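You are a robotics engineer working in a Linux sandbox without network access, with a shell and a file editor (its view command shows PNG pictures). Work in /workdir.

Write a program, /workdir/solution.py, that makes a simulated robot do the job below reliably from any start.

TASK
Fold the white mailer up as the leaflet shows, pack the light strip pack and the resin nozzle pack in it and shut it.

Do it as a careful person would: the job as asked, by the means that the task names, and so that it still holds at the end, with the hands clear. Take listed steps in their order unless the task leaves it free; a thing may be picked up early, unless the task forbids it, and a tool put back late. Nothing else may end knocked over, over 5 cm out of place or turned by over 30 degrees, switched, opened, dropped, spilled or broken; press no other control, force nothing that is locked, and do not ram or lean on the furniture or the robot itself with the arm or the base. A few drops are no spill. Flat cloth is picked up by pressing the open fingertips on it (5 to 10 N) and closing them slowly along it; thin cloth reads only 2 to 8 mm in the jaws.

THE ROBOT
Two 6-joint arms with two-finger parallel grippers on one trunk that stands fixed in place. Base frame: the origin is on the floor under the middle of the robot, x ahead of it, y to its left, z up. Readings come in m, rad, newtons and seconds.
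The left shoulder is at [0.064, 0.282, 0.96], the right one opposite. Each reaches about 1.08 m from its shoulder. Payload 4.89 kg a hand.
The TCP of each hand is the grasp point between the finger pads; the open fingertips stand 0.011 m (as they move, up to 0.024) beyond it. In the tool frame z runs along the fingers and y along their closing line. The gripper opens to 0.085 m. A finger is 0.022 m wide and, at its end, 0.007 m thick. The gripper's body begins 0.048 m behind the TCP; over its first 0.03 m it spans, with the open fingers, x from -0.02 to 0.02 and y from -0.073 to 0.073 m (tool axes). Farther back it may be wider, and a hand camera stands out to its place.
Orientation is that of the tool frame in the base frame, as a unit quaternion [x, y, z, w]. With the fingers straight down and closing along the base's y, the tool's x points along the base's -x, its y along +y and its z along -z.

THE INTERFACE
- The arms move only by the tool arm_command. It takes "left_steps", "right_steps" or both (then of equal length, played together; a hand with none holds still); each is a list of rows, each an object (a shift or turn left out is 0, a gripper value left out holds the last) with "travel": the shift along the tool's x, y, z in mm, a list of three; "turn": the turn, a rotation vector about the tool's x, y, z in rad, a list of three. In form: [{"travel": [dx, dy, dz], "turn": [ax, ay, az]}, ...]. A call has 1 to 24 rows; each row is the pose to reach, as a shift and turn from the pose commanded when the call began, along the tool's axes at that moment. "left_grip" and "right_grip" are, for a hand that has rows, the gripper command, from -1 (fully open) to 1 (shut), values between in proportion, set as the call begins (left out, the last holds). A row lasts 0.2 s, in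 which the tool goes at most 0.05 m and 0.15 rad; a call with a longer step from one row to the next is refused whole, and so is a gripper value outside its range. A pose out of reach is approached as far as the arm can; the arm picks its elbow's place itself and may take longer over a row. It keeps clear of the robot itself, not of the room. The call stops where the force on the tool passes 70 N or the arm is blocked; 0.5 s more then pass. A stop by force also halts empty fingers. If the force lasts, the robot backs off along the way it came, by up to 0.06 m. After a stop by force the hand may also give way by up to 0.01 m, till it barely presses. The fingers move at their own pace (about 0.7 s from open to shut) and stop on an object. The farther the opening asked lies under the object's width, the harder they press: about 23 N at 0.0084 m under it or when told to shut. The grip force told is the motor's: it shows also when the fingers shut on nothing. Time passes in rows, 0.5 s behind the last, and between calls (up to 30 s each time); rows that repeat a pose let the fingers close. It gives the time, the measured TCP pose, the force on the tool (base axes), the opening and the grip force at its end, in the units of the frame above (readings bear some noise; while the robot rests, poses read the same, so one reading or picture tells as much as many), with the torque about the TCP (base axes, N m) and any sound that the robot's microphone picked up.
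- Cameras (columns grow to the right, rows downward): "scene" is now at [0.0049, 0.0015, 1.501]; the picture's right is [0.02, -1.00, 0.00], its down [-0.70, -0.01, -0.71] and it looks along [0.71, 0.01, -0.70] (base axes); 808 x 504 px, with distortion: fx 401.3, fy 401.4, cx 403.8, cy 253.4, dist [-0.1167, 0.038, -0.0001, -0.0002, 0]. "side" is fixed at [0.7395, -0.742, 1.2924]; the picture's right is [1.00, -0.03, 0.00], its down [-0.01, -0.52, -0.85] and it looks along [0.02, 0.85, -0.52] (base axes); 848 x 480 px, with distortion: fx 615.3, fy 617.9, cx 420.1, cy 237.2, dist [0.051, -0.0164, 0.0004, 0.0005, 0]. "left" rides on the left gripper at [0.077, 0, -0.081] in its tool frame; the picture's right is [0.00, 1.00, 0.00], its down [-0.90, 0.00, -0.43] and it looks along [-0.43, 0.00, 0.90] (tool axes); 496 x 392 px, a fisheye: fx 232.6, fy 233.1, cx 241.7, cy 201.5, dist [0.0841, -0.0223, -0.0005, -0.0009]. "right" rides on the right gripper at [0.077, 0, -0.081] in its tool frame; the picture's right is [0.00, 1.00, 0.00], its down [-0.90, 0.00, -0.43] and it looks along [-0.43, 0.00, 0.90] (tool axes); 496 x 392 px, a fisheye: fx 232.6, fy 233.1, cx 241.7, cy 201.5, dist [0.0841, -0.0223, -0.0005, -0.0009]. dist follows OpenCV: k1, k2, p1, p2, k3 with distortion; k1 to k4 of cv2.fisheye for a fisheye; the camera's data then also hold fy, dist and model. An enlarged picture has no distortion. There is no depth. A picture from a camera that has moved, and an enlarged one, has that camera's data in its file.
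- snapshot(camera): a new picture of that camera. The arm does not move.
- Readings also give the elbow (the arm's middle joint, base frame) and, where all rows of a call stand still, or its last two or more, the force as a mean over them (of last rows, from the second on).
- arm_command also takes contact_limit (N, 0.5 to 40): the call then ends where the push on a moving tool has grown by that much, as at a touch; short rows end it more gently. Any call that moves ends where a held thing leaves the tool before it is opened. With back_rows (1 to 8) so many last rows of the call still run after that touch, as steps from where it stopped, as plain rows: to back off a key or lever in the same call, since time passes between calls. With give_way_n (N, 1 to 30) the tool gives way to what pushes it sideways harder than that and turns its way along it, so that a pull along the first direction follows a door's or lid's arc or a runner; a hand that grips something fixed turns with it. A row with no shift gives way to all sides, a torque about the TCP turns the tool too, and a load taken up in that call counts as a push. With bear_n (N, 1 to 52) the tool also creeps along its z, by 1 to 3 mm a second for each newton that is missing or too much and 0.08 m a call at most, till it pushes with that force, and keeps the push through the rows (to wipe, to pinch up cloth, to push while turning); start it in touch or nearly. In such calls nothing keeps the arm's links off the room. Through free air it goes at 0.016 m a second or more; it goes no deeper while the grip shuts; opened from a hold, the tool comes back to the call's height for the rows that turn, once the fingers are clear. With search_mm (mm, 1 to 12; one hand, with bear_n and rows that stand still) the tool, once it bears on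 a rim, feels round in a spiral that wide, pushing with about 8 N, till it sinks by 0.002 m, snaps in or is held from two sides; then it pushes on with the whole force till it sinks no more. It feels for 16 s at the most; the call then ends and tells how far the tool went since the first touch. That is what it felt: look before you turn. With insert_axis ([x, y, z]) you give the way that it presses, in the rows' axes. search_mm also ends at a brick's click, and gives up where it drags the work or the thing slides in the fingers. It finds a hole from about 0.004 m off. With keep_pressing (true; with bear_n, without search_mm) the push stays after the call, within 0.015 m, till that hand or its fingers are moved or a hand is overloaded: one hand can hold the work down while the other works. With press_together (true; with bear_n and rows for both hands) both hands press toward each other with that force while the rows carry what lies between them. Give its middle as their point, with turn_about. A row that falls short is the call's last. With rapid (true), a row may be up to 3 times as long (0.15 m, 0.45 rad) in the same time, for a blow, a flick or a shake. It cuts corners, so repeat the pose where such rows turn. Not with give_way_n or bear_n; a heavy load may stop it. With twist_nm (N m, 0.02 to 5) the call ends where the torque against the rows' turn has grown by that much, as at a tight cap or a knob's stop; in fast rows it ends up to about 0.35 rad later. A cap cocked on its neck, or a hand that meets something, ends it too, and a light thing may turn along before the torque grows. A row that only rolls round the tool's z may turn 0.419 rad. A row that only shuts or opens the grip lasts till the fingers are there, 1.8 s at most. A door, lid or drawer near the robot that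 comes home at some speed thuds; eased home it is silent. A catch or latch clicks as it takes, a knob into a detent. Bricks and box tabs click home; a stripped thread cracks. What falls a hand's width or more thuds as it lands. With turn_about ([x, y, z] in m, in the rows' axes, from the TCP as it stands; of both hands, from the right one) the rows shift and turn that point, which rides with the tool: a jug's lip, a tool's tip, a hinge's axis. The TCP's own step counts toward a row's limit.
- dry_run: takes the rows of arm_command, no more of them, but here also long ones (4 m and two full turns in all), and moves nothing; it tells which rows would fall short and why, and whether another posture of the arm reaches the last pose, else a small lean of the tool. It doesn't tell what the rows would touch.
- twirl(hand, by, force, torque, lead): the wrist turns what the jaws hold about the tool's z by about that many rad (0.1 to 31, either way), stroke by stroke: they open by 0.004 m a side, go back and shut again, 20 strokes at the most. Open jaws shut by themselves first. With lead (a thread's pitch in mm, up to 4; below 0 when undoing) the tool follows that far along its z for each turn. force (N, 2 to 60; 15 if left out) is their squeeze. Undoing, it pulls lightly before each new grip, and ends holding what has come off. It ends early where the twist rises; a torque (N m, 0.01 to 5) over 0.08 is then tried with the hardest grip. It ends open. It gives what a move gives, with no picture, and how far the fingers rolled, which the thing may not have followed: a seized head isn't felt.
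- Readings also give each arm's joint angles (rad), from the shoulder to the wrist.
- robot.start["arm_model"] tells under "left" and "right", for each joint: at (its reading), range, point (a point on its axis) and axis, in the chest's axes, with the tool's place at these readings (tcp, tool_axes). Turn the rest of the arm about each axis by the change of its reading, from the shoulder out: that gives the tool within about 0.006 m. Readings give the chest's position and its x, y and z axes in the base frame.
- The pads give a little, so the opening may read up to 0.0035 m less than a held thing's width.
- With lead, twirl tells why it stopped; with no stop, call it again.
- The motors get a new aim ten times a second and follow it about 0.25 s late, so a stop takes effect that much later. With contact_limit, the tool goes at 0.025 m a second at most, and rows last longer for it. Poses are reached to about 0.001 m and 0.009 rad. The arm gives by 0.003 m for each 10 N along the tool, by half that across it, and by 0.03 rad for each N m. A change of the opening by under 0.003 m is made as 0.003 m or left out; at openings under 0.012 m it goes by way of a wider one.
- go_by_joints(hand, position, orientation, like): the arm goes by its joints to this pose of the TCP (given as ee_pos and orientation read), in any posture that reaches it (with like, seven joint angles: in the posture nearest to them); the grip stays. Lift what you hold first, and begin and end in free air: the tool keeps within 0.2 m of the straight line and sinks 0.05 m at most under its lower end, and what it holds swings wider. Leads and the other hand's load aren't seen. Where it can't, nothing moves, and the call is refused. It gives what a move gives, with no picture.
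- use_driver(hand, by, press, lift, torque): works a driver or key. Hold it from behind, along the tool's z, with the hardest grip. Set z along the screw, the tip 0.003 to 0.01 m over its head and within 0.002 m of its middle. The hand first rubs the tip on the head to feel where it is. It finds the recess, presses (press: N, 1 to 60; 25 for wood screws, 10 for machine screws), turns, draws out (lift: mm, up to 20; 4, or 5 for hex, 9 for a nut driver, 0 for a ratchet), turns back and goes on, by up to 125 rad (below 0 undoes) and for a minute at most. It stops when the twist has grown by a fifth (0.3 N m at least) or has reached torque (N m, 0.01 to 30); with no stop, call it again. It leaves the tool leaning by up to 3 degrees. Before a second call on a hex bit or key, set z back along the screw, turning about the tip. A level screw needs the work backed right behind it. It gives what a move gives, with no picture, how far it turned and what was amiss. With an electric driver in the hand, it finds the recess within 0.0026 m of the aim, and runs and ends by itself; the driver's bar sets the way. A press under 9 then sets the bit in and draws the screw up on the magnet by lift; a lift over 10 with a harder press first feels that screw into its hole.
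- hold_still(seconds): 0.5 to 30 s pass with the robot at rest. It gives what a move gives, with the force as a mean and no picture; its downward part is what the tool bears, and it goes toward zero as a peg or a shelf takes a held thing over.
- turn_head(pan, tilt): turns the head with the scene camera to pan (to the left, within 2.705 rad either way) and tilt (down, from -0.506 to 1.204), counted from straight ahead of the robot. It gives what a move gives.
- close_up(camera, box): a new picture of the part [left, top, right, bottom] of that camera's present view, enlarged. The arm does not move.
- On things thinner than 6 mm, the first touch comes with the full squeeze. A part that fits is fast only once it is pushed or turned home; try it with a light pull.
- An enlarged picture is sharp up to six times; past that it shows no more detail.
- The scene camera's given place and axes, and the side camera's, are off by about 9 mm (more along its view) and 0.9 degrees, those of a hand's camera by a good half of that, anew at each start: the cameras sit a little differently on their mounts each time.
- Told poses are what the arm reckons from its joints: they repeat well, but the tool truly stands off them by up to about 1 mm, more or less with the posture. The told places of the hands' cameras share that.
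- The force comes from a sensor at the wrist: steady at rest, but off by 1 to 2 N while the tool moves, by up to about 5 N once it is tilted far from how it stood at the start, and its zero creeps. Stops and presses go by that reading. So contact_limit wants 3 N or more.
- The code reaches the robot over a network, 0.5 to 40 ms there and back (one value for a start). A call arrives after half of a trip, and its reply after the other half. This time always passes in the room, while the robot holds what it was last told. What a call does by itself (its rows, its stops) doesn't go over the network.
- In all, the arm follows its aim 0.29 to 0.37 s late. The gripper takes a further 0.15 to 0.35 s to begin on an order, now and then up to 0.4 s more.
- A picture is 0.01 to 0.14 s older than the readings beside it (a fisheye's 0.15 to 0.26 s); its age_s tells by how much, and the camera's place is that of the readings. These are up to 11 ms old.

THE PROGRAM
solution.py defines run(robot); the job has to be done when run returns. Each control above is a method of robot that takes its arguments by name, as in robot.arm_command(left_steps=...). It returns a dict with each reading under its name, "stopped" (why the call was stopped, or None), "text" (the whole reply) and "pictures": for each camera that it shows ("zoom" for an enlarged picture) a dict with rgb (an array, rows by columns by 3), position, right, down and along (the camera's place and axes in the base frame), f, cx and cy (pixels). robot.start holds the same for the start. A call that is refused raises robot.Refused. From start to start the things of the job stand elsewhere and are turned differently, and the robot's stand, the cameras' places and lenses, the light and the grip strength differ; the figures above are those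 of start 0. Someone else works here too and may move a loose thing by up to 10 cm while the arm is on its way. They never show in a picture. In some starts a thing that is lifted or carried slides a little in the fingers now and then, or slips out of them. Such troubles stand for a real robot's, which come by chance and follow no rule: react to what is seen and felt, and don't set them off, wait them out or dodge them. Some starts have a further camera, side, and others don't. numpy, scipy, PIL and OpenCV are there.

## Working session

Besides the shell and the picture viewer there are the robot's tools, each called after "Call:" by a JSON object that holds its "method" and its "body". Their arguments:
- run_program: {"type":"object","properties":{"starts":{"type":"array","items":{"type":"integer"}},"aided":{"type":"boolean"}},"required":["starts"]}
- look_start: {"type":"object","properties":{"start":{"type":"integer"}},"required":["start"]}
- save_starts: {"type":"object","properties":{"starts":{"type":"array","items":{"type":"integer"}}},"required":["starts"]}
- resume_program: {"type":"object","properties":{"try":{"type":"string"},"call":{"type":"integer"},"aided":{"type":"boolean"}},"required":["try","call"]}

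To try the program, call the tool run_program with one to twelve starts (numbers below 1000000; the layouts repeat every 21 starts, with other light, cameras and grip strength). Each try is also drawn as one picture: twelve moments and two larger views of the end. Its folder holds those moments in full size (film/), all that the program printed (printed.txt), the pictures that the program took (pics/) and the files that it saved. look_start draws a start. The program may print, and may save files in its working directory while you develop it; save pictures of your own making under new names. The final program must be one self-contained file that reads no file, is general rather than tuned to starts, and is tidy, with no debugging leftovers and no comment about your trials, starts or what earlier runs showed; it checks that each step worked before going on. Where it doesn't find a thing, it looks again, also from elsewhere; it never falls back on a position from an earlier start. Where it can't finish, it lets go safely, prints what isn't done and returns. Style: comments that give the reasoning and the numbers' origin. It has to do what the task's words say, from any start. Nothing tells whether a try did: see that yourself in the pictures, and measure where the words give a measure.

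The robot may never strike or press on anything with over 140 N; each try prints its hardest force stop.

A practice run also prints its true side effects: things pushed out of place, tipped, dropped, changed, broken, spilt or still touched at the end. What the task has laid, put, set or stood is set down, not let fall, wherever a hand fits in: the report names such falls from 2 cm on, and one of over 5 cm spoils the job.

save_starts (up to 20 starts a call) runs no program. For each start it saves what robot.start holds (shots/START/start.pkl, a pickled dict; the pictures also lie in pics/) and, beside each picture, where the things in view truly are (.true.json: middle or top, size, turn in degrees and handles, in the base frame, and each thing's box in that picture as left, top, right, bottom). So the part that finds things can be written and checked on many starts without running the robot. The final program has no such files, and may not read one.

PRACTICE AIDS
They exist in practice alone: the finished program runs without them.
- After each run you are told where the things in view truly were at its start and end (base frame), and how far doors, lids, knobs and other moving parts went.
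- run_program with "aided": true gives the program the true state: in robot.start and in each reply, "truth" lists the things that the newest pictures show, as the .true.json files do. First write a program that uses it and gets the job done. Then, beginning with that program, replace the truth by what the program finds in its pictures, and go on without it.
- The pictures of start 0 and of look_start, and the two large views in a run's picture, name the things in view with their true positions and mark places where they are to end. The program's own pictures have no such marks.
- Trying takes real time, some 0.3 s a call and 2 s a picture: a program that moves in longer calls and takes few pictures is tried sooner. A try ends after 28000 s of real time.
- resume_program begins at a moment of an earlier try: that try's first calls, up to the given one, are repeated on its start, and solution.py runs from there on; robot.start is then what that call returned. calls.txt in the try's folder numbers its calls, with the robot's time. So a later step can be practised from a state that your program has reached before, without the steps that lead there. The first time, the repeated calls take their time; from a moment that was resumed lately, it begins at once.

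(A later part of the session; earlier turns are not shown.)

```bash
cd /workdir; sed -n 290,540p src/d_job.py; cat dev/aid.py dev/build.py
```

```text
    def unclamp(self, side):
        self.open_jaws(side, 36)
        self.let_go(side)
        point = np.r_[self.here(side)[0][:2], 130]
        self.go(side, (point, attitude(back=-15)), (point + [110, 0, 20], attitude(back=-15)), step=25)

    def lid_back(self, side):
        """Bends the lid till it rests 10 degrees back, clear of the other flap and of the hands over the box."""
        def push(angle):
            c, s = cos_sin(angle)
            return touching(np.array([50, 54 + 85 * c, 60.6 + 85 * s]), s * V - c * Z, attitude(out=25, back=-25))

        self.travel(side, push(108), 0, height=170)
        self.expect({"lid": -10})
        self.go(side, *map(push, np.linspace(108, 53, 7)), step=10, still=10)
        self.log('lid back', side)  #dev
        self.go(side, push(85), push(108), (push(108)[0] + [120, -30, 20], push(108)[1]))

    # ---- the packs go in side by side

    def inboard(self):
        """The whole box stands on the table, and far enough from the trunk for the hands to lean over it."""
        self.bring_to(max(690, self.table.front + 62), max(self.table.left - 238, -20), (25, 24, 8))

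    def packed(self, name):
        """Whether the head sees the pack's colour through the box's mouth; a pack inside fills a tenth of it."""
        mouth = self.box.point([(-76, -50, 61), (76, -50, 61), (76, 50, 61), (-76, 50, 61)])
        camera = self.eyes.zoom(mouth)
        inside = np.zeros(camera.picture["rgb"].shape[:2], "u1")
        cv2.fillConvexPoly(inside, camera.project(mouth).astype("i4"), 1)
        share = (coloured(camera, name, self.eyes.greys["scene"]) & inside).sum() / inside.sum()
        note('  share', name, round(share, 3))  #dev
        return share > 0.04

    def pack_in(self, name):
        self.inboard()
        if self.packed(name):
            return
        second = any(self.packed(other) for other in PACKS if other != name)
        if second:
            self.nudge()
        self.pick(name, self.find_pack(name))
        # The linkage is 122 mm wide at the rim's height, the mouth 160: the hand has 20 mm to either side.
        axes, u = attitude(back=-15), -20 if second else 19
        point, held = self.here(RIGHT)
        # Low over the table, so that a slip does no harm: round the lid's wing, and up only beside the wall.
        clear = max(point[0], 235)
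        self.carry((np.array([clear, *point[1:]]), held), tips_at((clear, -8, 34), axes, 48),
                   tips_at((175, -8, 34), axes, 48))
        self.pack_under_hand(name, self.box.origin[2] + 25)  #dev
        self.look()
        self.carry(self.here(RIGHT, (0, 0, 54)), tips_at((u, -8, 88), axes, 48), tips_at((u, 3, 84), axes, 48))
        self.feel_to(RIGHT, tips_at((u, 5, 42), axes, 48), 6)
        self.set_down()
        self.pack_under_hand(name, self.box.origin[2] + CARD)  #dev
        self.go(RIGHT, tips_at((235, -8, 110), axes))
        self.look()
        if not self.packed(name):
            raise Trouble(f"the {name} is not in the box")

    def nudge(self):
        """The open hand fits only into the middle of the box, so the first pack is pushed aside.

        It ends at u = 70, short of where the lid's wing comes down.
        """
        axes = attitude(back=-15)
        self.approach(RIGHT, tips_at((-24, -5, 80), axes), 0, 120)
        if not self.go(RIGHT, tips_at((-24, 5, 32), axes), tips_at((-24, 5, 9), axes), step=4, contact_limit=5):
            self.go(RIGHT, tips_at((10, 5, 9), axes), step=4, still=2, contact_limit=8)
        self.go(RIGHT, self.here(RIGHT, (-4, 0, 3)), self.here(RIGHT, (-4, 0, 80)), step=15)
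        self.go(RIGHT, tips_at((235, -8, 110), axes))

    # ---- picture 6: the lid's wings and its tuck flap

    def hold_tuck(self, side):
        """Pinches the tuck flap, stands the lid upright and presses it on the back wall: that holds lid and box."""
        axes = attitude(back=-5, spin=90)
        grip = tips_at((20, 54, 183), axes)
        lid = self.folds["back"] + self.folds["lid"] - 90
        astride = on_lid(grip, lid)[0]
        self.approach(side, (astride + [0, 6, 45], axes), 70, astride[2] + 45)
        self.feel_to(side, (astride, axes), 6)
        self.pinch(side, "tuck flap")
        self.expect({"lid": -2, "tuck": 4})
        self.go(side, *[(on_lid(grip, angle)[0], axes) for angle in np.linspace(lid, 0, 4)], step=8)
        self.bear(side, 12, still=6, keep_pressing=True)
        self.look()

    def wings(self, side):
        self.inboard()
        self.hold_tuck(-side)
        # A wing that rests at under 80 degrees would come down on the side wall.
        self.fold(f"{HAND[side]} wing", partial(self.wing, side), 152, 80, 165)
        self.open_jaws(-side, 50)
        self.let_go(-side, (0, 0, 25), (170, -60, 35))
        self.expect({"lid": -5, "tuck": 0})

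    def wing(self, side, top):
        def push(angle):
            c, s = cos_sin(angle)
            axes = turn(Z, np.interp(angle, (0, 90, 150), (15, -15, -45))) @ attitude(out=65)
            return touching(np.array([77.1 + 36 * c, 54 - 36 * s, 118]), -s * U - c * V, axes)

        start = push(-40)
        self.travel(side, (start[0] + [60, 10, 20], start[1]), 0, height=170)
        self.go(side, start, step=20)
        self.go(side, *map(push, np.linspace(-40, 90, 10)), step=6)
        self.go(side, *map(push, np.linspace(90, top, 6)), step=5, still=3)
        self.hands.wait(10)
        self.go(side, *map(push, np.linspace(top, 65, 8)), step=8)
        self.go(side, self.here(side, (70, -10, 20)))

    def bend_tuck(self, top):
        """The pinching hand tips forward about the crease; the lid leans back 20 degrees to keep the wrist clear."""
        def pose(angle):
            hinge, swing = np.array([20, 54, 164.9]), turn(U, angle)
            return on_lid(tips_at(hinge + swing @ (18 * Z), swing @ attitude(back=-5, spin=90)), -20 * angle / top)

        self.hold_tuck(RIGHT)
        self.hands.aim[RIGHT] = self.hands.pose(RIGHT)
        self.expect({"lid": -9, "tuck": top / 2})
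        self.go(RIGHT, *map(pose, np.linspace(0, top, 12)), step=15)
        self.log('tuck bent', RIGHT)  #dev
        self.hands.wait(10)
        self.go(RIGHT, *map(pose, np.linspace(top, top - 55, 6)), step=15)
        self.open_jaws(RIGHT, 24)
        point, axes = self.here(RIGHT)
        self.go(RIGHT, (point - 50 * axes[:, 2], axes), step=15)
        self.go(RIGHT, self.here(RIGHT, (150, 0, 20)))

    # ---- picture 7: shut

    def close(self):
        if self.folds["lid"] < 45:
            self.inboard()
            # The left hand holds the box by the top of its wall, leaning out of the lid's way.
            self.approach(LEFT, tips_at((91, -3, 74), attitude(out=32, spin=90), 70), 70, 130)
            self.press(LEFT, 25, depth=26)
            self.check_place()
            # Half a right angle is enough for a fingertip to take the tuck flap from above.
            self.fold("tuck", self.bend_tuck, 102, 35, 108)
            self.tuck_in()
            self.let_go(LEFT, (120, 0, 80))
        else:
            self.look()
            self.travel(RIGHT, on_top(50, 0), 34)
            self.go(RIGHT, on_top(72, 0), on_top(86, 5), step=5)
        # The lid comes to lie on the ears and the front wall at 92 degrees. Held there, its crease sets.
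        self.go(RIGHT, on_top(93, 5), step=2, contact_limit=15, still=2)
        self.log('lid home', RIGHT)  #dev
        self.hands.wait(10)
        self.go(RIGHT, self.here(RIGHT, (0, 0, 25)), step=5)
        self.go(RIGHT, self.here(RIGHT, (200, 0, 100)))
        self.park(*HAND)
        self.hands.wait(10)
        self.look()
        if not self.lid_is_down():
            raise Trouble("the lid is not shut")

    def tuck_in(self, opening=34, bend=114):
        """Brings the lid down with the tuck flap held at 114 degrees, so that it passes inside the front wall."""
        def on_tuck(lid, tuck, axes, radius):
            c, s = cos_sin(lid + tuck)
            hinge = on_lid((np.array([0, 54, 164.9]), axes), lid)[0]
            return touching(hinge + radius * np.array([0, -s, c]), np.array([0, -c, -s]), axes, opening)

        def astride(lid, lean):
            """One fingertip on the tuck flap and one on the lid: the corner between them cannot open."""
            axes = attitude(back=lean, spin=90)
            point = on_tuck(lid, bend, axes, 30)[0]
            outside, along_tuck = turn(U, lid) @ V, turn(U, lid + bend) @ Z
            rear = point + axes @ [0, -opening / 2, tip_depth(opening)]
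            gap = (rear - LID_HINGE) @ outside - CARD / 2
            return point - along_tuck * gap / (along_tuck @ outside), axes

        way = [on_tuck(lid, tuck, attitude(back=lean, spin=90), 34)
               for lid, tuck, lean in np.linspace((-8, 15, -8), (8, bend, 0), 10)]
        self.travel(RIGHT, way[0], opening, height=240)
        self.expect({"lid": 0, "tuck": 55})
        self.go(RIGHT, *way, step=6)
        self.go(RIGHT, *[astride(lid, min(0, 38 - lid)) for lid in np.linspace(8, 68, 13)], step=6, still=2)
        self.log('lid 68', RIGHT)  #dev
        # At 68 degrees the flap's edge is 10 mm below the rim. The front finger lifts off, the rear one goes on.
        self.go(RIGHT, *[on_top(*pair) for pair in np.linspace((68, -30), (72, 0), 5)], step=5, still=2)
        self.go(RIGHT, *[on_top(*pair) for pair in np.linspace((72, 0), (86, 5), 4)], step=5, still=2)
        self.folds.update({"lid": 90, "tuck": 90})
        self.unsure.clear()

    def lid_is_down(self):
        """A lid that stands 4 degrees open shows the shaded tuck flap where its own front strip should be."""
        strips = self.box.point([[(u, v, 62) for u in range(-60, 61, 10)] for v in (0, -45)])
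        camera = self.eyes.zoom(np.vstack(strips))
        middle, front = np.median(camera.whiteness(camera.project(strips)), axis=1)
        note('  lid', middle, front)  #dev
        return front > 0.88 * middle and not any(map(self.packed, PACKS))

    def steps(self):
        return [("lay the blank at the table's edge", self.lay_out),
                ("fold the front and back walls", self.end_walls),
                *[(f"fold the {HAND[side]} ears", partial(self.ears, side)) for side in HAND],
                *[(f"fold and lock the {HAND[side]} wall", partial(self.side_wall, side)) for side in (LEFT, RIGHT)],
                *[(f"pack the {name}", partial(self.pack_in, name)) for name in PACKS],
                *[(f"fold the lid's {HAND[side]} wing", partial(self.wings, side)) for side in HAND],
                ("shut the lid", self.close)]


LID_HINGE = np.array([0, 54, 60.6])


def on_lid(pose, angle):
    """A pose written for the upright lid, carried along as the lid closes by `angle`."""
    swing = turn(U, angle)
    return LID_HINGE + swing @ (pose[0] - LID_HINGE), swing @ pose[1]


def on_top(angle, lean):
    """The pose with the rear finger on the lid, 73 mm from its hinge, and the front one 34 mm nearer the edge."""
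    rear = on_lid((np.array([0, 54 + CARD / 2, 134]), np.eye(3)), angle)[0]
    return tips_at(rear, attitude(back=lean, spin=90), 34, -17)


def run(robot):
    """Each step begins by looking and skips what is done, so after a trouble it is simply tried again."""
    job = Job(robot)
    steps, troubles = job.steps(), 0
    steps = job.resumed(steps)  #dev
    while steps:
        name, step = steps[0]
        try:
            job.begins(name)  #dev
            step()
            steps, troubles = steps[1:], 0
        except Trouble as trouble:
            troubles += 1
            print(f"While trying to {name}: {trouble}.")
            job.troubled()  #dev
            job.withdraw()
            if troubles > 3:
                print("Not done:", "; ".join(name for name, _ in steps))
                return
    print("The mailer is folded, packed and shut.")


# ================================ development hooks ================================
import pickle, time
np.set_printoptions(precision=1, suppress=True, linewidth=200)
RESUME = []
QUIET = False
SHORT = {'front wall': 'front', 'back wall': 'back', 'lid': 'lid', 'tuck flap': 'tuck'}
for s_ in ('right ', 'left '):
    for a_, b_ in (('front ear', 'front ear'), ('back ear', 'back ear'), ('lid wing', 'wing'), ('outer wall', 'wall'), ('wall top', 'top'), ('inner wall', 'inner')):
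        SHORT[s_ + a_] = s_ + b_
def ab(n): return n if ' ' not in n else n[0].upper() + {'front ear': 'fe', 'back ear': 'be', 'wing': 'wing', 'wall': 'out', 'top': 'top', 'inner': 'in'}[n.split(' ', 1)[1]]
def t_angles(T): return {SHORT[t['name'][13:]]: t['now'] for t in T if 'now' in t and t['name'][13:] in SHORT}
def t_thing(T, name='white mailer'):
    for t in T:
        if t['name'] == name: return t
ARM_MODEL = {'left': {'at': [-0.03421, 0.32201, 0.0, 1.42384, 1.74411, 1.56765, -0.03264], 'range': [[-2.96706, 2.96706], [-1.65806, 1.95477], [0.0, 0.0], [0.03491, 2.86234], [-1.15192, 4.76475], [-2.96706, 2.96706], [-3.05433, 3.05433]], 'point': [[0.06, 0.42, 0.0], [0.0647, 0.2821, 0.0], [0.0647, 0.2821, 0.0], [0.1947, 0.4176, 0.4031], [0.5805, 0.4308, 0.3348], [0.5848, 0.3038, 0.3348], [0.6846, 0.3069, 0.2346]], 'axis': [[0.0, 0.0, -1.0], [-0.0341, 0.9994, 0.0], [0.0, 0.0, 0.0], [-0.0341, 0.9994, 0.0], [0.0341, -0.9994, 0.0], [0.9994, 0.0341, -0.0019], [0.0018, 0.0032, 1.0]], 'slides': [False, False, False, False, False, False, False], 'tcp': [0.6843, 0.3065, 0.0926], 'tool_axes': [[-1.0, -0.0015, 0.0018], [-0.0015, 1.0, -0.0032], [-0.0018, -0.0032, -1.0]]}, 'right': {'at': [-0.12095, 0.29339, 0.0, 1.65667, 1.94883, 1.57149, -0.1206], 'range': [[-2.96706, 2.96706], [-1.65806, 1.95477], [0.0, 0.0], [0.03491, 2.86234], [-1.15192, 4.76475], [-2.96706, 2.96706], [-3.05433, 3.05433]], 'point': [[0.06, -0.42, 0.0], [0.0766, -0.283, 0.0], [0.0766, -0.283, 0.0], [0.1828, -0.4279, 0.4068], [0.5443, -0.4718, 0.2617], [0.5597, -0.3457, 0.2617], [0.6588, -0.3579, 0.1616]], 'axis': [[0.0, 0.0, 1.0], [0.1206, 0.9927, 0.0], [0.0, 0.0, 0.0], [0.1206, 0.9927, 0.0], [-0.1206, -0.9927, 0.0], [-0.9927, 0.1206, 0.0012], [-0.0013, -0.0006, -1.0]], 'slides': [False, False, False, False, False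, False, False], 'tcp': [0.6586, -0.3579, 0.0195], 'tool_axes': [[-1.0, 0.0004, 0.0013], [0.0004, 1.0, -0.0006], [-0.0013, -0.0006, -1.0]]}}
class Proxy:
    def __init__(s, r): s.r = r; s.start = {'arm_model': ARM_MODEL, **r.start}; s.Refused = r.Refused; s.n = 0; s.T = r.start.get('truth', []); s.t0 = time.time()
    def __getattr__(s, k):
        f = getattr(s.r, k)
        def g(**a):
            s.n += 1; r = f(**a)
            if k in ('snapshot', 'close_up'): s.T = r.get('truth', [])
            return r
        return g
def note(*a):
    with open('full.log', 'a') as f: print(*a, file=f)
def keep(kind, **d):
    with open('data.pkl', 'ab') as f: pickle.dump((kind, d), f)
def slim(p):
    p = {k: v for k, v in p.items() if k != 'white'}
    p['rgb'] = cv2.imencode('.png', p['rgb'])[1]
    if 'hands' in p: p['hands'] = cv2.imencode('.png', p['hands'])[1]
    return p
def truth_text(self, box):
    T = self.hands.robot.T; m = t_thing(T); A = t_angles(T)
    d = '' if m is None else ' box %s %.0f t%s' % (box.local(np.array(m['centre']) * 1000).round().astype(int), wrap(m['yaw'] - box.yaw), m['tilt'])
    old = getattr(self, 'old', {}); ch = {k: v for k, v in A.items() if abs(v - old.get(k, 0)) >= 1.5}
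    self.old = {**old, **ch}
    return d + ' ' + ' '.join(f'{ab(k)}={v:.0f}' for k, v in ch.items())
def _log(self, tag, side=RIGHT):
    H = self.hands; p, R = self.box.local_pose(H.pose(side), side); w = H.opening(side)
    F = self.box.axes.T @ H.force(side) * [side, 1, 1]
    if not QUIET: self.eyes.zoom(self.box.point([(-200, -110, 0), (200, 110, 220)]))
    note(f"  {tag}: #{H.robot.n} t={H.reply['time_s']:.0f}", (p + R @ [0, 0, tip_depth(w)]).round().astype(int), 'F', F.round().astype(int), 'w%.0f' % w + ('' if QUIET else truth_text(self, self.box)))
def _seen(self, camera, creases, box, folds, share):
    T = self.hands.robot.T; A = t_angles(T)
    keep('look', n=self.hands.robot.n, pic=slim(camera.picture), error=self.eyes.errors['scene'], box=(self.box.origin, self.box.yaw), folds=dict(self.folds), creases=creases, truth=T)
    err = ' '.join(f'{ab(k)}:{folds[k]:.0f}/{A.get(k, np.nan):.0f}' for k in folds if k in creases or abs(folds[k] - A.get(k, folds[k])) > 5)
    note(f'  look #{self.hands.robot.n} {share:.2f} moved', self.box.local(box.origin)[:2].round().astype(int), '%.1f' % (box.yaw - self.box.yaw), '|' + truth_text(self, box), '|', err)
def _calibrated(self, pictures, first, x, scenes):
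    keep('cal', pics=[slim(p) for p in pictures], first=slim(first.picture), x=x, truth=self.hands.robot.T)
    note('  calibrated', x[:4], np.round(x[4:], 2).tolist(), ['%.2f' % (a / max(b, 1)) for a, b in (agreement(*p) for p in scenes(x))], truth_text(self, Frame(x[:3], x[3])))
def _pack_seen(self, camera, name, height, found):
    t = t_thing(self.hands.robot.T, name); H = self.hands
    keep('pack', n=H.robot.n, pic=slim(camera.picture), error=self.eyes.errors['right'], name=name, height=height, grey=self.eyes.greys['right'], truth=t, pose=H.pose(RIGHT))
    s = '' if t is None else 'true %s %.0f t%s' % (self.box.local(np.array(t['centre']) * 1000).round(), wrap(t['yaw'] - self.box.yaw - 90, 180), t['tilt'])
    note(f'  {name} #{H.robot.n}', s, ['%.1f %s %.0f' % (m, self.box.local(f.origin)[:2], wrap(f.yaw - self.box.yaw, 180)) for m, f in found[:2]])
def _begins(self, name):
    H = self.hands; e = self.eyes
    st = dict(name=name, time=H.reply['time_s'], n=H.robot.n, box=(self.box.origin, self.box.yaw), folds=self.folds, unsure=self.unsure, table=self.table and vars(self.table), errors=e.errors, greys=e.greys,
              wide=e.wide and {**{k: v for k, v in e.wide.items() if k != 'white'}, 'rgb': e.wide['rgb'].shape}, aim=H.aim, clicks=(H.clicks, self.clicks_before), old=getattr(self, 'old', {}))
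    pickle.dump(st, open('state_%d.pkl' % H.robot.n, 'wb'))
    note(f"== {name} #{H.robot.n} t={H.reply['time_s']:.0f} real {time.time() - H.robot.t0:.0f}", st['table'] and {k: round(v) for k, v in st['table'].items() if k != 'corners'} if 'front and' in name else '')
def _resumed(self, steps):
    if not RESUME: return steps
    st = min(map(pickle.loads, RESUME), key=lambda st: sum(np.linalg.norm(st['aim'][s][0] - self.hands.pose(s)[0]) for s in HAND) + abs(st.get('time', self.hands.reply['time_s']) - self.hands.reply['time_s']))
    self.hands.robot.n = st['n']; self.box = Frame(*st['box']); self.folds = st['folds']; self.unsure = st.get('unsure', set()); self.old = st['old']
    self.hands.clicks, self.clicks_before = st.get('clicks', (0, {}))
    if st['table']: self.table = Table.__new__(Table); vars(self.table).update(st['table'])
    e = self.eyes; e.errors = st['errors']; e.greys = st['greys']; e.wide = st['wide'] and {**st['wide'], 'rgb': np.zeros(st['wide']['rgb'], 'u1')}; self.hands.aim = st['aim']
    return steps[[n for n, _ in steps].index(st['name']):]
def _troubled(self):
    import traceback, sys
    note('TROUBLE', sys.exc_info()[1], [f'{f.name}:{f.lineno}' for f in traceback.extract_tb(sys.exc_info()[2])][1:])
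    if self.eyes.wide: self.log('trouble')
    self.count = getattr(self, 'count', 0) + 1
    if self.count > MAX_TROUBLES: raise SystemExit
MAX_TROUBLES = 1
def setup(robot):
    p = Proxy(robot); job = Job(p); job.resumed(job.steps()); H = job.hands
    H.aim = {s: H.pose(s) for s in HAND}
    return p, job, H
def true_box(job):
    job.eyes.zoom(job.box.point([(-200, -110, 0), (200, 110, 220)])); m = t_thing(job.hands.robot.T)
    job.box = Frame([m['centre'][0]*1000, m['centre'][1]*1000, 730], m['yaw'])
def fine(job, tag, side):
    H = job.hands; p, R = job.box.local_pose(H.pose(side), side); w = H.opening(side)
    F = job.box.axes.T @ H.force(side) * [side, 1, 1]
    job.eyes.zoom(job.box.point([(-200, -110, 0), (200, 110, 220)])); A = t_angles(H.robot.T)
    o, t, i = (A.get(f'{HAND[side]} {n}', np.nan) for n in ('wall', 'top', 'inner'))
    tab = np.array([88.2, 1.4]) + 58.9 * np.array(cos_sin(o)) + 7 * np.array(cos_sin(o + t)) + 59.2 * np.array(cos_sin(o + t + i))
    note(f"  {tag}: #{H.robot.n}", (p + R @ [0, 0, tip_depth(w)]).round(1), 'F', F.round().astype(int), 'w%.1f g%.1f' % (w, H.read(side, 'grip_force')), 'out %.1f top %.1f in %.1f' % (o, t, i), 'tab', tab.round(1),
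         'fe %.0f be %.0f front %.1f back %.1f' % tuple(A.get(k, np.nan) for k in (f'{HAND[side]} front ear', f'{HAND[side]} back ear', 'front', 'back')))
Bench.fine = fine
Bench.log = _log; Bench.seen = _seen; Bench.calibrated = _calibrated; Bench.pack_seen = _pack_seen; Bench.begins = _begins; Bench.resumed = _resumed; Bench.troubled = _troubled
Bench.touched = lambda self, p, w: note('  felt %.1f w%.0f' % ((p[0] + p[1] @ [0, 0, tip_depth(w)])[2] - CARD, w))
_call = Hands.call
def _logged_call(self, rows, openings, options):
    why = _call(self, rows, openings, options)
    heard = re.findall('heard:.*', self.reply['text'])
    if heard: note('    #%d' % self.robot.n, heard)
    with open('calls.log', 'a') as f:
        extra = [l for l in self.reply['text'].split('\n') if not re.match(r'(left_|right_|time_s|chest|head|truth|(left|right) joints allow)', l)]
        f.write('#%d t=%.1f %s n=%d %s %s e=%s F=%s | %s\n' % (self.robot.n, self.reply['time_s'], list(rows), len(next(iter(rows.values()))), openings, {k: v for k, v in options.items() if k != 'insert_axis'},
                [(self.pose(s)[0] - self.aim[s][0]).round(1).tolist() for s in rows], [self.force(s).round().tolist() for s in HAND], ' '.join(extra)[:400]))
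    return why
Hands.call = _logged_call
_run = run
def run(robot):
    p = Proxy(robot)
    try: _run(p)
    except SystemExit: pass
    note('END #%d real %.0f' % (p.n, time.time() - p.t0))
"""build.py final | dev [NAME=VALUE ...] [state.pkl] [extra.py]"""
import sys,glob
src=''.join(open(f).read() for f in sorted(glob.glob('/workdir/src/*.py')))
if sys.argv[1]=='final': src=''.join(l for l in src.splitlines(True) if not l.rstrip().endswith('#dev'))
else:
    src+=open('/workdir/dev/aid.py').read()
    for a in sys.argv[2:]:
        if a.endswith('.pkl'): src+='RESUME.append(%r)\n'%open(a,'rb').read()
        elif a.endswith('.py'): src+=open('/workdir/dev/'+a).read()
        else: src+=a+'\n'
open('/workdir/solution.py','w').write(src)
compile(src,'solution.py','exec')
```

```bash
cd /workdir; cat /tmp/t1.py; cat dev/fake.py; cat dev/plan.py
```

```text
exec(open('/workdir/dev/fake.py').read())
class T: front, left, right, back = 640, 287, -393, 1100
job = Fake(T); H = job.hands
job.box = Frame([662, 49, 730], -90); job.pack = Frame([800, -280, 730], -90)
def bring_to(x, y, slack): job.box = Frame([x, y, 730], -90)
job.bring_to = bring_to
for s in HAND: H.at[s] = SQUARE.pose((np.array([490, 540, 990]), attitude()), s)
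H.aim = dict(H.at)
for n, f in job.steps()[1:]: f()
print(len(H.rec))
worst = {}
for r in H.rec:
    (A, NA), (B, NB) = clouds(r, RIGHT), clouds(r, LEFT)
    w = worst.setdefault(r[0], [(1e9,), (1e9,)])
    if np.linalg.norm(r[1][RIGHT][0] - r[1][LEFT][0]) < 400:
        d, i = cKDTree(A).query(B, distance_upper_bound=60); k = d.argmin()
        if np.isfinite(d[k]): w[0] = min(w[0], (round(d[k], 1), str(NA[i[k]]), str(NB[k])))
    for s in r[5]:
        X, N = clouds(r, s)
        d = np.hypot(np.maximum(T.front - X[:, 0], 0), np.maximum(X[:, 2] - 730, 0) + np.maximum(700 - X[:, 2], 0)) + np.minimum(0, np.maximum(T.front - X[:, 0], X[:, 2] - 730))
        k = d.argmin(); w[1] = min(w[1], (round(d[k], 1), HAND[s], str(N[k]), r[3].local(X[k]).round().tolist()))
for k, v in worst.items():
    if v[0][0] < 30 or v[1][0] < 14: print(k, '| hands', v[0] if v[0][0] < 30 else '', '| table', v[1] if v[1][0] < 14 else '')
"""Kinematic stand-in: plays the job's moves with ideal folds; gives poses for clearance and reach checks."""
import sys, pickle, re
sys.path.insert(0, '/workdir/dev')
import numpy as np, geo
src = ''.join(open(f'/workdir/src/{n}.py').read() for n in ('a_core', 'b_vision', 'c_bench', 'd_job'))
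src = '\n'.join(l for l in src.split('\n') if not l.endswith('#dev'))
exec(compile(src, 'job', 'exec'))
START = pickle.load(open('/workdir/shots/0/start.pkl', 'rb'))
MODEL = START['arm_model']
def fk(side, q):
    m = MODEL[HAND[side]]; o, A, P, AX = np.array([0, 0, 960.]), np.eye(3), [], []
    for a, at, p, ax in zip(q, m['at'], m['point'], m['axis']):
        p = np.array(p) * 1000; P.append(o + A @ p); AX.append(A @ ax)
        S = turn(ax, np.degrees(a - at)); o, A = o + A @ (p - S @ p), A @ S
    return o + A @ (np.array(m['tcp']) * 1000), A @ np.array(m['tool_axes']).T, np.array(P), np.array(AX)
def ik(side, pose, q):
    lo, hi = np.array(MODEL[HAND[side]]['range']).T
    for _ in range(30):
        p, R, P, AX = fk(side, q)
        e = np.r_[pose[0] - p, 300 * rotvec(pose[1] @ R.T)]
        if np.linalg.norm(e) < 0.3: break
        J = np.vstack([np.cross(AX, p - P).T, 300 * AX.T])
        d = np.linalg.solve(J.T @ J + 100 * np.eye(7), J.T @ e)
        q = np.clip(q + d * min(1, 0.3 / np.abs(d).max()), lo, hi)
    return q, np.linalg.norm(e)
def links(side, q):
    """capsules (a, b, r, name) of the arm"""
    p, R, P, AX = fk(side, q); ax = AX[1] * side   # toward the inside
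    w2 = P[6] - 100 * R[:, 2]
    return [(P[1], P[3] + 138 * ax, 58, 'upper'), (P[3] - 55 * ax, P[3] + 200 * ax, 60, 'elbow'), (P[3], P[4], 42, 'fore'), (P[4] - 45 * ax, P[5], 42, 'w1'),
            (P[5] + 0.5 * (P[5] - w2), w2, 42, 'w2'), (w2 - 50 * R[:, 2], P[6], 42, 'w3')]
class FakeHands(Hands):
    def __init__(s, job):
        s.job = job; s.clicks = 0; s.carrying = False; s.rec = []; s.w = {RIGHT: 85, LEFT: 85}; s.at = {}
        s.reply = {'time_s': 0}
    def pose(s, side): return s.at[side]
    def opening(s, side): return max(s.w[side], 2)
    def force(s, side): return np.zeros(3)
    def read(s, side, name): return 4
    def wait(s, t): pass
    def call(s, rows, openings, options):
        import traceback
        tag = '/'.join([f.name for f in traceback.extract_stack() if f.filename == 'job' and f.name not in ('move', 'go', 'fold')][:3])
        s.w.update(openings)
        for i in range(len(next(iter(rows.values())))):
            for side in rows: s.at[side] = s.aim[side] = rows[side][i]
            if not s.rec or any(np.linalg.norm(s.rec[-1][1][k][0] - s.at[k][0]) + 100 * np.abs(s.rec[-1][1][k][1] - s.at[k][1]).max() > 0.5 for k in HAND) or s.rec[-1][2] != s.w:
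                s.rec.append((tag, dict(s.at), dict(s.w), s.job.box, dict(s.job.folds), list(rows)))
class Fake(Job):
    def __init__(s, table):
        s.hands = FakeHands(s); s.folds = dict.fromkeys(list(PANELS)[1:], 0.0); s.unsure = set(); s.clicks_before = {}; s.table = table; s.inside = []
    def look(s, *a): pass
    def check_place(s, *a, **k): pass
    def press(s, side, force, depth=18):
        p, R = s.here(side); tip = (p + R @ [0, 0, tip_depth(s.hands.w[side])])[2]
        s.go(side, s.here(side, (0, 0, -min(depth, tip - (4 if tip < 40 else 62)))))
    def square_walls(s, side):
        super().square_walls(side); s.hands.clicks += 2
    def clamp(s, side):
        s.hands.w[side] = 9
        if s.locked(-side): s.hands.clicks += 2
    def lid_is_down(s): return True
    def packed(s, name): return name in s.inside
    def pack_under_hand(s, *a): return s.pack
    def find_pack(s, name): return s.pack
    def set_down(s):
        super().set_down(); s.inside.append(PACKS[len(s.inside)])
def clouds(r, side):
    C, N = geo.grip_cloud(r[2][side]); p, R = r[1][side]
    return p + C @ R.T, N
def box_dist(X, lo, hi):
    d = np.maximum(np.array(lo) - X, X - np.array(hi))
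    return np.linalg.norm(np.maximum(d, 0), axis=-1) + np.minimum(d.max(-1), 0)
def room_dist(X, f, m):
    return {'counter': box_dist(X, (-2000, -3000, 0), (f + 130, m - 866, 865)), 'table': box_dist(X, (f, m - 680, 690), (f + 700, m + 900, 730)),
            'bottle': box_dist(X, (f - 263, m - 1020, 865), (f - 197, m - 954, 1060)), 'polish': box_dist(X, (f + 60, m + 330, 730), (f + 330, m + 600, 805)),
            'leaflet': box_dist(X, (f + 480, m - 470, 730), (f + 700, m + 600, 1030))}
def solve(side, pose, q=None):
    if q is not None:
        q2, e = ik(side, pose, q)
        return q2, e
    q = np.array(MODEL[HAND[side]]['at']); a = fk(side, q)[:2]
    for t in np.linspace(0, 1, 15): q, e = ik(side, between(a, pose, t), q)
    return q, e
def check(rec, yaw, f, m, every=2):
    """per tag: worst reach miss, room clearance, arm-arm clearance. yaw: the room's turn in the robot's frame"""
    W = turn(Z, yaw); q = {s: None for s in HAND}; out = {}; last = {}; caps = {}
    for r in rec[::every]:
        o = out.setdefault(r[0], {'miss': (0,), 'room': (1e9,), 'arms': (1e9,), 'j': []})
        for s in HAND:
            if s in last and np.allclose(last[s][0], r[1][s][0]) and np.allclose(last[s][1], r[1][s][1]): continue
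            last[s] = r[1][s]
            q[s], e = solve(s, (W @ r[1][s][0], W @ r[1][s][1]), q[s])
            o['miss'] = max(o['miss'], (round(float(e)), HAND[s][0], round(float(np.degrees(q[s][3]))), round(float(np.degrees(q[s][6])))))
            o['j'].append((s, q[s]))
            L = links(s, q[s]); X = np.vstack([np.linspace(a, b, 10) for a, b, _, _ in L]) @ W; R = np.repeat([l[2] for l in L], 10); N = np.repeat([l[3] for l in L], 10)
            caps[s] = X, R, N
            for k, d in room_dist(X, f, m).items():
                i = (d - R).argmin(); o['room'] = min(o['room'], (round(float((d - R)[i])), HAND[s][0], k, str(N[i])))
        (A, RA, NA), (B, RB, NB) = caps[RIGHT], caps[LEFT]
        D = np.linalg.norm(A[:, None] - B, axis=2) - RA[:, None] - RB; i, j = np.unravel_index(D.argmin(), D.shape)
        o['arms'] = min(o['arms'], (round(float(D[i, j])), str(NA[i]), str(NB[j])))
    return out
def report(out, room=40, arms=25):
    for k, o in out.items():
        el = [np.degrees(q[3]) for s, q in o['j']] or [90]
        t = [f"MISS {o['miss']}" * (o['miss'][0] > 1), f"room {o['room']}" * (o['room'][0] < room), f"arms {o['arms']}" * (o['arms'][0] < arms), f'elbow {min(el):.0f}' * int(min(el) < 25), f'elbow {max(el):.0f}' * int(max(el) > 150)]
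        if any(t): print('  ', k, ' '.join(x for x in t if x))
exec(open('/workdir/dev/fake.py').read())
def arm_points(side, p, R):
    """analytic, usual posture. p (...,3), R (...,3,3) in the robot's frame."""
    B = np.array([60, -420 * side, 960.]); z = R[..., 2]
    W2 = p - 242 * z; d = W2 - B; rho = np.hypot(d[..., 0], d[..., 1])
    pan = np.arctan2(d[..., 1], d[..., 0]) - side * np.arcsin(np.minimum(127 / rho, 1))
    r = np.stack([np.cos(pan), np.sin(pan), 0 * pan], -1); n = np.stack([-np.sin(pan), np.cos(pan), 0 * pan], -1)
    a5 = np.cross(z, n); s5 = np.linalg.norm(a5, axis=-1, keepdims=True); a5 = a5 / s5
    W1i = W2 - 100 * a5; W1 = W1i - 127 * side * n
    a, h = ((W1 - B) * r).sum(-1), (W1 - B)[..., 2]; D = np.hypot(a, h)
    el = np.arctan2(h, a) + np.arccos(np.clip((423.5 ** 2 + D ** 2 - 392 ** 2) / (2 * 423.5 * D), -1, 1))
    E = B + 423.5 * (np.cos(el)[..., None] * r + np.sin(el)[..., None] * Z)
    x = R[..., 0]; q7 = np.degrees(np.arctan2((np.cross(-a5, x) * z).sum(-1), (-a5 * x).sum(-1)))
    ax = side * n
    caps = [(B + 138 * ax, E + 138 * ax, 56), (E - 55 * ax, E + 200 * ax, 60), (E, W1, 42), (W1 - 45 * ax, W1i, 42), (W1i + 0.5 * (W1i - W2), W2, 42), (W2 - 50 * z, p - 90 * z, 42)]
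    t = np.linspace(0, 1, 6)[:, None]
    X = np.concatenate([u[..., None, :] + (v - u)[..., None, :] * t for u, v, _ in caps], -2)
    return dict(D=D, rho=rho, q7=q7, s5=s5[..., 0], X=X, el=np.degrees(el))
RAD = np.repeat([56, 60, 42, 42, 42, 42], 6); NAME = np.repeat(['upper', 'elbow', 'fore', 'w1', 'w2', 'w3'], 6)
def local_rec(rec):
    """poses in the box frame; a hand that has not moved in this part is left out"""
    used = set(); P = {s: [] for s in HAND}
    for r in rec:
        used |= set(r[5])
        for s in HAND:
            p = r[3].local(r[1][s][0]); ok = s in used and np.hypot(p[0], p[1]) < 300 and p[2] < 290
            P[s].append((p, r[3].axes.T @ r[1][s][1], ok))
    return {s: tuple(np.array(c) for c in zip(*P[s])) for s in HAND}
def margins(L, place, yaw, f, m, every=3, head=False):
    F = Frame([*place[:2], 730], -90 + place[2]); W = turn(Z, yaw); out = {}; A = {}
    for s in HAND:
        p, R, ok = (c[::every] for c in L[s])
        if not ok.any(): continue
        a = arm_points(s, F.point(p) @ W.T, W @ F.axes @ R); A[s] = a, ok; h = HAND[s][0]
        out[h + '-far'] = 812 - a['D'][ok].max(); out[h + '-near'] = min(a['D'][ok].min() - 135, a['rho'][ok].min() - 140)
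        out[h + '-roll'] = 3 * (172 - np.abs(a['q7'][ok]).max()); out[h + '-sing'] = 300 * (a['s5'][ok].min() - 0.15)
        X = a['X'][ok] @ W
        for k, d in room_dist(X, f, m).items(): out[h + '-' + k] = (d - RAD).min() - (0 if k == 'table' else 15)
    if len(A) == 2:
        ok = A[RIGHT][1] & A[LEFT][1]
        if ok.any(): out['arms'] = (np.linalg.norm(A[RIGHT][0]['X'][ok][:, :, None] - A[LEFT][0]['X'][ok][:, None], axis=-1) - RAD[:, None] - RAD).min()
    return out
def worst(o, n=3): return ' '.join(f'{k}={v:.0f}' for k, v in sorted(o.items(), key=lambda kv: kv[1])[:n])
_margins = margins
def margins(L, place, yaw, f, m, every=3):
    out = _margins(L, place, yaw, f, m, every); F = Frame([*place[:2], 730], -90 + place[2]); W = turn(Z, yaw)
    for s in HAND:
        p, R, ok = (c[::every] for c in L[s])
        if not ok.any(): continue
        X = arm_points(s, F.point(p[ok]) @ W.T, W @ F.axes @ R[ok])['X']; h = HAND[s][0]
        out[h + '-plate'] = (box_dist(X[:, 12:], (-300, -580, 750), (200, 580, 797)) - RAD[12:]).min() - 10
        own = np.concatenate([X[:, :5], np.broadcast_to(np.array([60, -420 * s, 960.]), X[:, :1].shape), (X[:, :1] + [60, -420 * s, 960.]) / 2, np.broadcast_to(np.array([60, -420 * s, 860.]), X[:, :1].shape)], 1)
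        out[h + '-self'] = (np.linalg.norm(X[:, 18:, None] - own[:, None], axis=-1) - 42 - 62).min() - 10
    return out
def cross(L): return {-s: v for s, v in L.items()}
def support(place, pts, f, m):
    P = Frame([*place[:2], 730], -90 + place[2]).point([(u, v, 0) for u, v in pts])
    return min(P[:, 0].min() - f, P[:, 1].min() - (m - 680))
def overhang(place, pt, f):
    return f - Frame([*place[:2], 730], -90 + place[2]).point((*pt, 0))[0]
```

```bash
cd /workdir; cat /tmp/t5.py; cat dev/lg.sh; ls runs | tail -30; grep -h "side up\|look.*out:" runs/059_*/full.log | head -40
```

```text
exec(open('/workdir/dev/plan.py').read())
f, m = 640, 337
def room_dist(X, f, m):
    r = m - 680
    return {'counter': np.maximum(X[..., 1] - (r - 186), X[..., 2] - 865), 'bottle': np.maximum(X[..., 1] - (r - 270), X[..., 2] - 1060),
            'leaflet': np.maximum(f + 466 + 0.3 * (X[..., 2] - 730) - X[..., 0], X[..., 2] - 1030)}
def pack(poses, side):
    M = np.diag([side, 1., 1]); return np.array([M @ p for p, R in poses]), np.array([M @ R @ np.diag([1., side, 1]) for p, R in poses]), np.ones(len(poses), bool)
def front(a):
    c, s = cos_sin(a); return touching(np.array([35, -54 - 45 * c, 1.4 + 45 * s]), s * V + c * Z, attitude(out=30, back=np.interp(a, (30, 130), (-35, -15))))
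def back(a, u=50):
    c, s = cos_sin(a); radius = np.interp(a, (45, 85, 130), (180, 145, 70))
    return touching(np.array([u, 54 + radius * c, 1.4 + radius * s]), -s * V + c * Z, attitude(out=np.interp(a, (110, 145), (58, 35)), back=np.interp(a, (30, 70, 100), (-10, 22, 10))))
def rais(a, o=(30, 30), b=(-35, -35)):
    c, s = cos_sin(a)
    return touching(np.array([88.2 + 90 * c, np.interp(a, (20, 60), (-38, -25)), 1.4 + 90 * s]), -s * U + c * Z, attitude(out=np.interp(a, (20, 93), o), back=np.interp(a, (50, 93), b)))
def roll(a):
    outer, roll = min(a, 90), max(a - 90, 0); place = np.array([88.2, 10, 1.4])
    for length, slope in ((58.9, outer), (7, outer + roll / 2), (np.interp(roll, (0, 90, 120, 135), (36, 30, 35, 44)), outer + roll)):
        c, s = cos_sin(slope); place = place + length * np.array([c, 0, s])
    return touching(place, -s * U + c * Z, attitude(out=np.interp(a, (40, 90, 135, 180, 210, 225), (58, 50, 40, 25, 15, 8)), back=-38), 40)
def ear(end, a):
    c, s = cos_sin(a); radius = np.interp(a, (70, 110), (42, 36))
    axes = attitude(out=np.interp(a, (0, 90, 140), (15, 25, 20)), back=np.interp(a, (0, 90, 140), (-15, -5, 5))) if end < 0 else attitude(out=np.interp(a, (40, 90, 140), (45, 32, 20)), back=np.interp(a, (0, 40, 90, 140), (12, 8, -7, -17)))
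    return touching(np.array([84.8 + radius * c, end * (54 - radius * s), 12]), -s * U - end * c * V, axes)
def wing(a):
    c, s = cos_sin(a); return touching(np.array([77.1 + 36 * c, 54 - 36 * s, 118]), -s * U - c * V, turn(Z, np.interp(a, (0, 90, 150), (15, -15, -45))) @ attitude(out=65))
H = lambda u, v, z, ax, w: ([tips_at((u, v, z), ax, w), tips_at((u, v, z + 60), ax, w)], (u + (w / 2 if abs(ax[0, 1]) > .7 else 0), v))
FLAP = [H(182, 12, 3, attitude(out=5, spin=90), 50), H(182, 12, 3, attitude(out=28, spin=90), 50), H(178, -5, 3, attitude(back=-25), 40)]
BASEH = [H(46, -3, 3, attitude(out=11, spin=90), 24), H(25, -3, 3, attitude(out=25, spin=90), 24), H(25, 22, 3, attitude(back=-25), 40), H(88, -3, 62, attitude(out=32, spin=90), 70)]
TUCK = [H(20, 54, 183, attitude(back=-5, spin=90), 0), H(40, 54, 183, attitude(out=25, back=-5, spin=90), 0)]
under = lambda u, v, **k: [touching(np.array([u, v - 20, -24]), Z, attitude(**{'out': 30, 'back': -35, **k}))]
def run(name, side, work, holds, edge=False, pressed=(), ys=range(-280, 110, 15)):
    places = [(f + 22, y, 0) for y in ys] if edge else [(x, y, w) for x in (f + 22, f + 45, f + 70, f + 100) for y in range(-280, 100, 30) for w in range(-75, 1, 15)]
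    for i, (hp, pt) in enumerate(holds):
        L = {side: pack([p for p in work for _ in hp], side), -side: pack(hp * len(work), -side)}
        pts = [(-side * pt[0], pt[1]), (0, 0)] + [(side * u, v) for u, v in pressed]
        res = sorted(((min(o.values()), pl, worst(o)) for pl in places if support(pl, pts, f, m) >= 10 for o in [margins(L, pl, 45, f, m, 1)]), reverse=True)
        if res[0][0] > -40: print('%-18s' % name, i, *res[0][1:], ' n>10:', sum(r[0] > 10 for r in res), [r[1][1] for r in res if r[0] > 0] if edge else '')
run('front', RIGHT, under(35, -113) + [front(a) for a in (0, 60, 100, 146)], [H(32, 25, 3, attitude(), 60), H(40, 90, 3, attitude(out=10, spin=90), 24)], True)
run('back', LEFT, [back(16, 120)] + [back(a) for a in (16, 45, 70, 100, 145)], FLAP, True)
for s in HAND:
    run('ears ' + HAND[s], s, [ear(e, a) for e in (1, -1) for a in (-48, 0, 90, 150)], FLAP)
    for o, b in (((30, 30), (-35, -35)), ((0, 25), (-35, -25)), ((-10, 20), (-35, -25))):
        run('raise %s %d' % (HAND[s], o[0]), s, under(178, -50, out=o[0]) + [rais(a, o, b) for a in (0, 30, 60, 93)], BASEH, True)
    run('lock ' + HAND[s], s, [roll(a) for a in (40, 90, 135, 180, 225)] + [tips_at((84.7, 18, 8), attitude(back=-38), 12)], BASEH[:2] + BASEH[3:], pressed=[(85, -5), (-85, 0)])
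    run('wing ' + HAND[s], s, [wing(a) for a in (-40, 0, 90, 150)], TUCK)
#!/bin/bash
# short log: drops uneventful looks
for r in "$@"; do echo "##### $r"; python3 - "$r" <<'PY'
import sys,re
for l in open(f'/workdir/runs/{sys.argv[1]}/full.log'):
    l=l.rstrip()
    if l.startswith('  felt'): continue
    m=re.match(r'  look #\d+ ([\d.]+) moved \[ *(-?\d+) +(-?\d+)\] (-?[\d.]+) \| box \[ *(-?\d+) +(-?\d+) +(-?\d+)\] (-?\d+) t(\d+) (.*)\| ?(.*)',l)
    if m:
        g=m.groups()
        if float(g[0])>=0.8 and max(abs(int(g[i])) for i in (1,2,4,5))<3 and abs(float(g[3]))<1 and abs(int(g[7]))<2 and not g[9].strip(): continue
    print(re.sub(r' +',' ',l).replace('| box','|')[:200])
PY
done
054_start17
055_start17
056_start10
056_start13
056_start16
056_start3
057_start3
058_start0
058_start1
058_start10
058_start11
058_start2
058_start4
058_start5
058_start6
058_start7
058_start8
059_start10
059_start12
059_start14
059_start15
059_start17
059_start18
059_start19
059_start20
059_start4
059_start5
059_start6
060_start20
062_start19
  side up: #191 t=390 [ 95 -15  87] F [ 1  0 -1] w0 box [0 5 2] -4 t0 Lin=3 Ltop=5 Lfe=90 Lout=90 Lbe=90
  look #194 0.97 moved [1 5] -3.4 | box [-1 -1  2] -0 t0 Lin=1 Ltop=1 Lfe=86 | Rbe:93/87 Lout:47/nan
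  look #221 0.91 moved [ 1 -2] -1.0 | box [-1 -1  2] -0 t0  | front:87/nan back:88/nan lid:-11/nan Lout:89/90
  side up: #244 t=499 [ 94 -15  86] F [3 1 1] w0 box [-1  4  2] 4 t0 Rin=3 Rtop=5 Rfe=90 Rout=90 Rbe=90
  look #247 0.94 moved [0 5] 3.4 | box [-1 -1  2] 0 t0 Rin=1 Rfe=85 Rbe=87 | Rbe:92/87 Rout:47/nan
  look #270 0.92 moved [0 0] 0.2 | box [-1 -1  2] 0 t0 Rtop=90 Rin=90 Rbe=90 Rfe=90 | front:89/nan back:90/nan Rout:89/90
  look #422 0.75 moved [1 0] -0.1 | box [-1 -1  2] -1 t0  | Lout:95/90
  side up: #228 t=467 [ 94 -15  88] F [ 1  1 -1] w0 box [2 5 2] -3 t0 Lin=3 Ltop=4 Lfe=90 Lout=90 Lbe=90
  look #231 0.95 moved [0 6] -3.5 | box [ 1 -1  2] 1 t0 Lfe=83 Lbe=86 | Rbe:94/86 Lout:47/nan
  look #259 0.90 moved [-2  0] 0.4 | box [ 2 -2  3] 0 t0 Lin=91 | front:87/nan back:88/nan lid:-12/nan Rbe:93/86 Lout:89/90
  side up: #282 t=577 [ 94 -17  89] F [ 1 -1  0] w0 box [1 3 2] 4 t0 Rin=5 Rtop=7 Rfe=90 Rout=90 Rbe=90
  look #285 0.89 moved [-1  5] 3.0 | box [ 2 -2  2] 0 t0 Rin=1 Rtop=1 Rfe=86 | Rout:47/nan
  look #306 0.89 moved [-1  0] 0.3 | box [ 1 -2  2] 0 t0 Rtop=91 Rin=88 Rfe=90 | front:89/nan back:90/nan Rout:89/90
  side up: #246 t=489 [ 94 -16  88] F [ 3  1 -1] w0 box [0 5 5] -4 t0 Lin=4 Ltop=7 Lfe=91 Lout=90 Lbe=91
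  look #249 0.97 moved [0 5] -3.1 | box [0 0 5] -0 t0 Lin=1 Lfe=88 Ltop=1 | Rbe:95/87 Lout:48/nan
  look #276 0.94 moved [0 0] 0.2 | box [0 0 5] -1 t0  | front:88/nan back:88/nan lid:-12/nan Rbe:94/87 Lout:89/90
  side up: #299 t=593 [ 94 -17  88] F [ 2  1 -2] w0 box [-1  5  5] 3 t0 Rin=3 Rtop=5 Rfe=90 Rout=90 Rbe=90
  look #302 0.90 moved [-1  5] 3.2 | box [0 0 5] -0 t0 Rin=1 Rfe=86 Rbe=87 | Rbe:94/87 Rout:47/nan
  look #323 0.92 moved [ 0 -1] 0.2 | box [1 0 5] -1 t0 Rtop=93 Rin=86 Rbe=90 Rfe=90 | front:89/nan back:90/nan Rout:89/90
  side up: #184 t=391 [ 95 -15  87] F [ 2  3 -5] w0 box [1 5 3] -4 t0 Lin=3 Ltop=6 Lfe=90 Lout=90 Lbe=90
  look #187 0.96 moved [0 6] -3.9 | box [ 1 -2  3] 0 t0 Lin=1 Ltop=1 Lfe=85 | Lout:47/nan
  look #215 0.95 moved [ 1 -1] -1.0 | box [ 1 -1  3] 0 t0 Lin=89 | front:88/nan back:88/nan lid:-12/nan Lout:89/90
  side up: #238 t=499 [ 94 -15  89] F [ 1 -2 -1] w0 box [0 4 3] 3 t0 Rin=3 Rtop=5 Rfe=90 Rout=90 Rbe=90
  look #241 0.95 moved [0 5] 3.1 | box [ 0 -2  3] 0 t0 Rin=1 Rfe=86 Rbe=85 | Rout:47/nan
  look #263 0.91 moved [1 0] 0.1 | box [-1 -1  3] 0 t0 Rtop=90 Rin=89 Rbe=90 Rfe=90 | front:89/nan back:90/nan Rout:89/90
  side up: #217 t=442 [ 94 -16  87] F [2 1 1] w0 box [0 5 1] -3 t0 Lin=4 Ltop=6 Lfe=90 Lout=90 Lbe=90
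  look #220 0.96 moved [0 5] -2.5 | box [0 0 1] -1 t0 Lin=1 Lfe=87 Ltop=1 | Rbe:94/86 Lout:47/nan
  look #255 0.92 moved [1 0] 0.1 | box [ 0 -1  1] -1 t0 Lin=93 | front:87/nan back:88/nan lid:-11/nan Rbe:93/86 Lout:89/90
  side up: #278 t=561 [ 94 -17  89] F [1 1 2] w0 box [-2  4  1] 2 t0 Rin=3 Rtop=4 Rfe=90 Rout=90 Rbe=90
  look #281 0.93 moved [0 5] 2.8 | box [-1  0  1] -0 t0 Rfe=85 Rtop=1 | Rout:47/nan
  look #303 0.91 moved [ 0 -1] 0.4 | box [-1  0  1] -1 t0 Rtop=90 Rin=90 Rfe=90 | front:89/nan back:90/nan Rout:89/90
  side up: #204 t=419 [ 94 -16  87] F [2 0 1] w0 box [-1  4  0] -3 t0 Lin=5 Ltop=7 Lfe=92 Lout=91 Lbe=92
  look #207 0.95 moved [0 4] -2.4 | box [-1  0  0] -1 t0 Lin=1 Ltop=1 Lfe=88 | Lout:48/nan
  look #241 0.94 moved [3 0] -0.4 | box [-1  0  0] -0 t0  | front:87/nan back:88/nan lid:-10/nan Lout:89/90
  side up: #264 t=541 [ 95 -16  87] F [ 2 -3 -2] w0 box [-3  5  0] 3 t0 Rin=3 Rtop=4 Rfe=89 Rout=89 Rbe=89
  look #267 0.94 moved [0 5] 2.8 | box [-2  0  0] -0 t0 Rfe=84 Rbe=86 | Rout:47/nan
  look #288 0.90 moved [1 0] 0.3 | box [-2  1  0] -0 t0 Rtop=92 Rin=88 Rbe=90 Rfe=90 | front:89/nan back:90/nan Rout:89/90
  side up: #201 t=418 [ 95 -15  88] F [ 1 -1 -1] w0 box [0 4 0] -4 t0 Lin=4 Ltop=5 Lfe=90 Lout=90 Lbe=90
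  look #204 0.97 moved [0 5] -3.1 | box [ 0 -1  0] 0 t0 Lin=1 Ltop=1 Lfe=85 | Lout:47/nan
  look #240 0.95 moved [ 1 -1] -0.4 | box [0 0 0] -0 t0  | front:88/nan back:88/nan lid:-11/nan Lout:89/90
```

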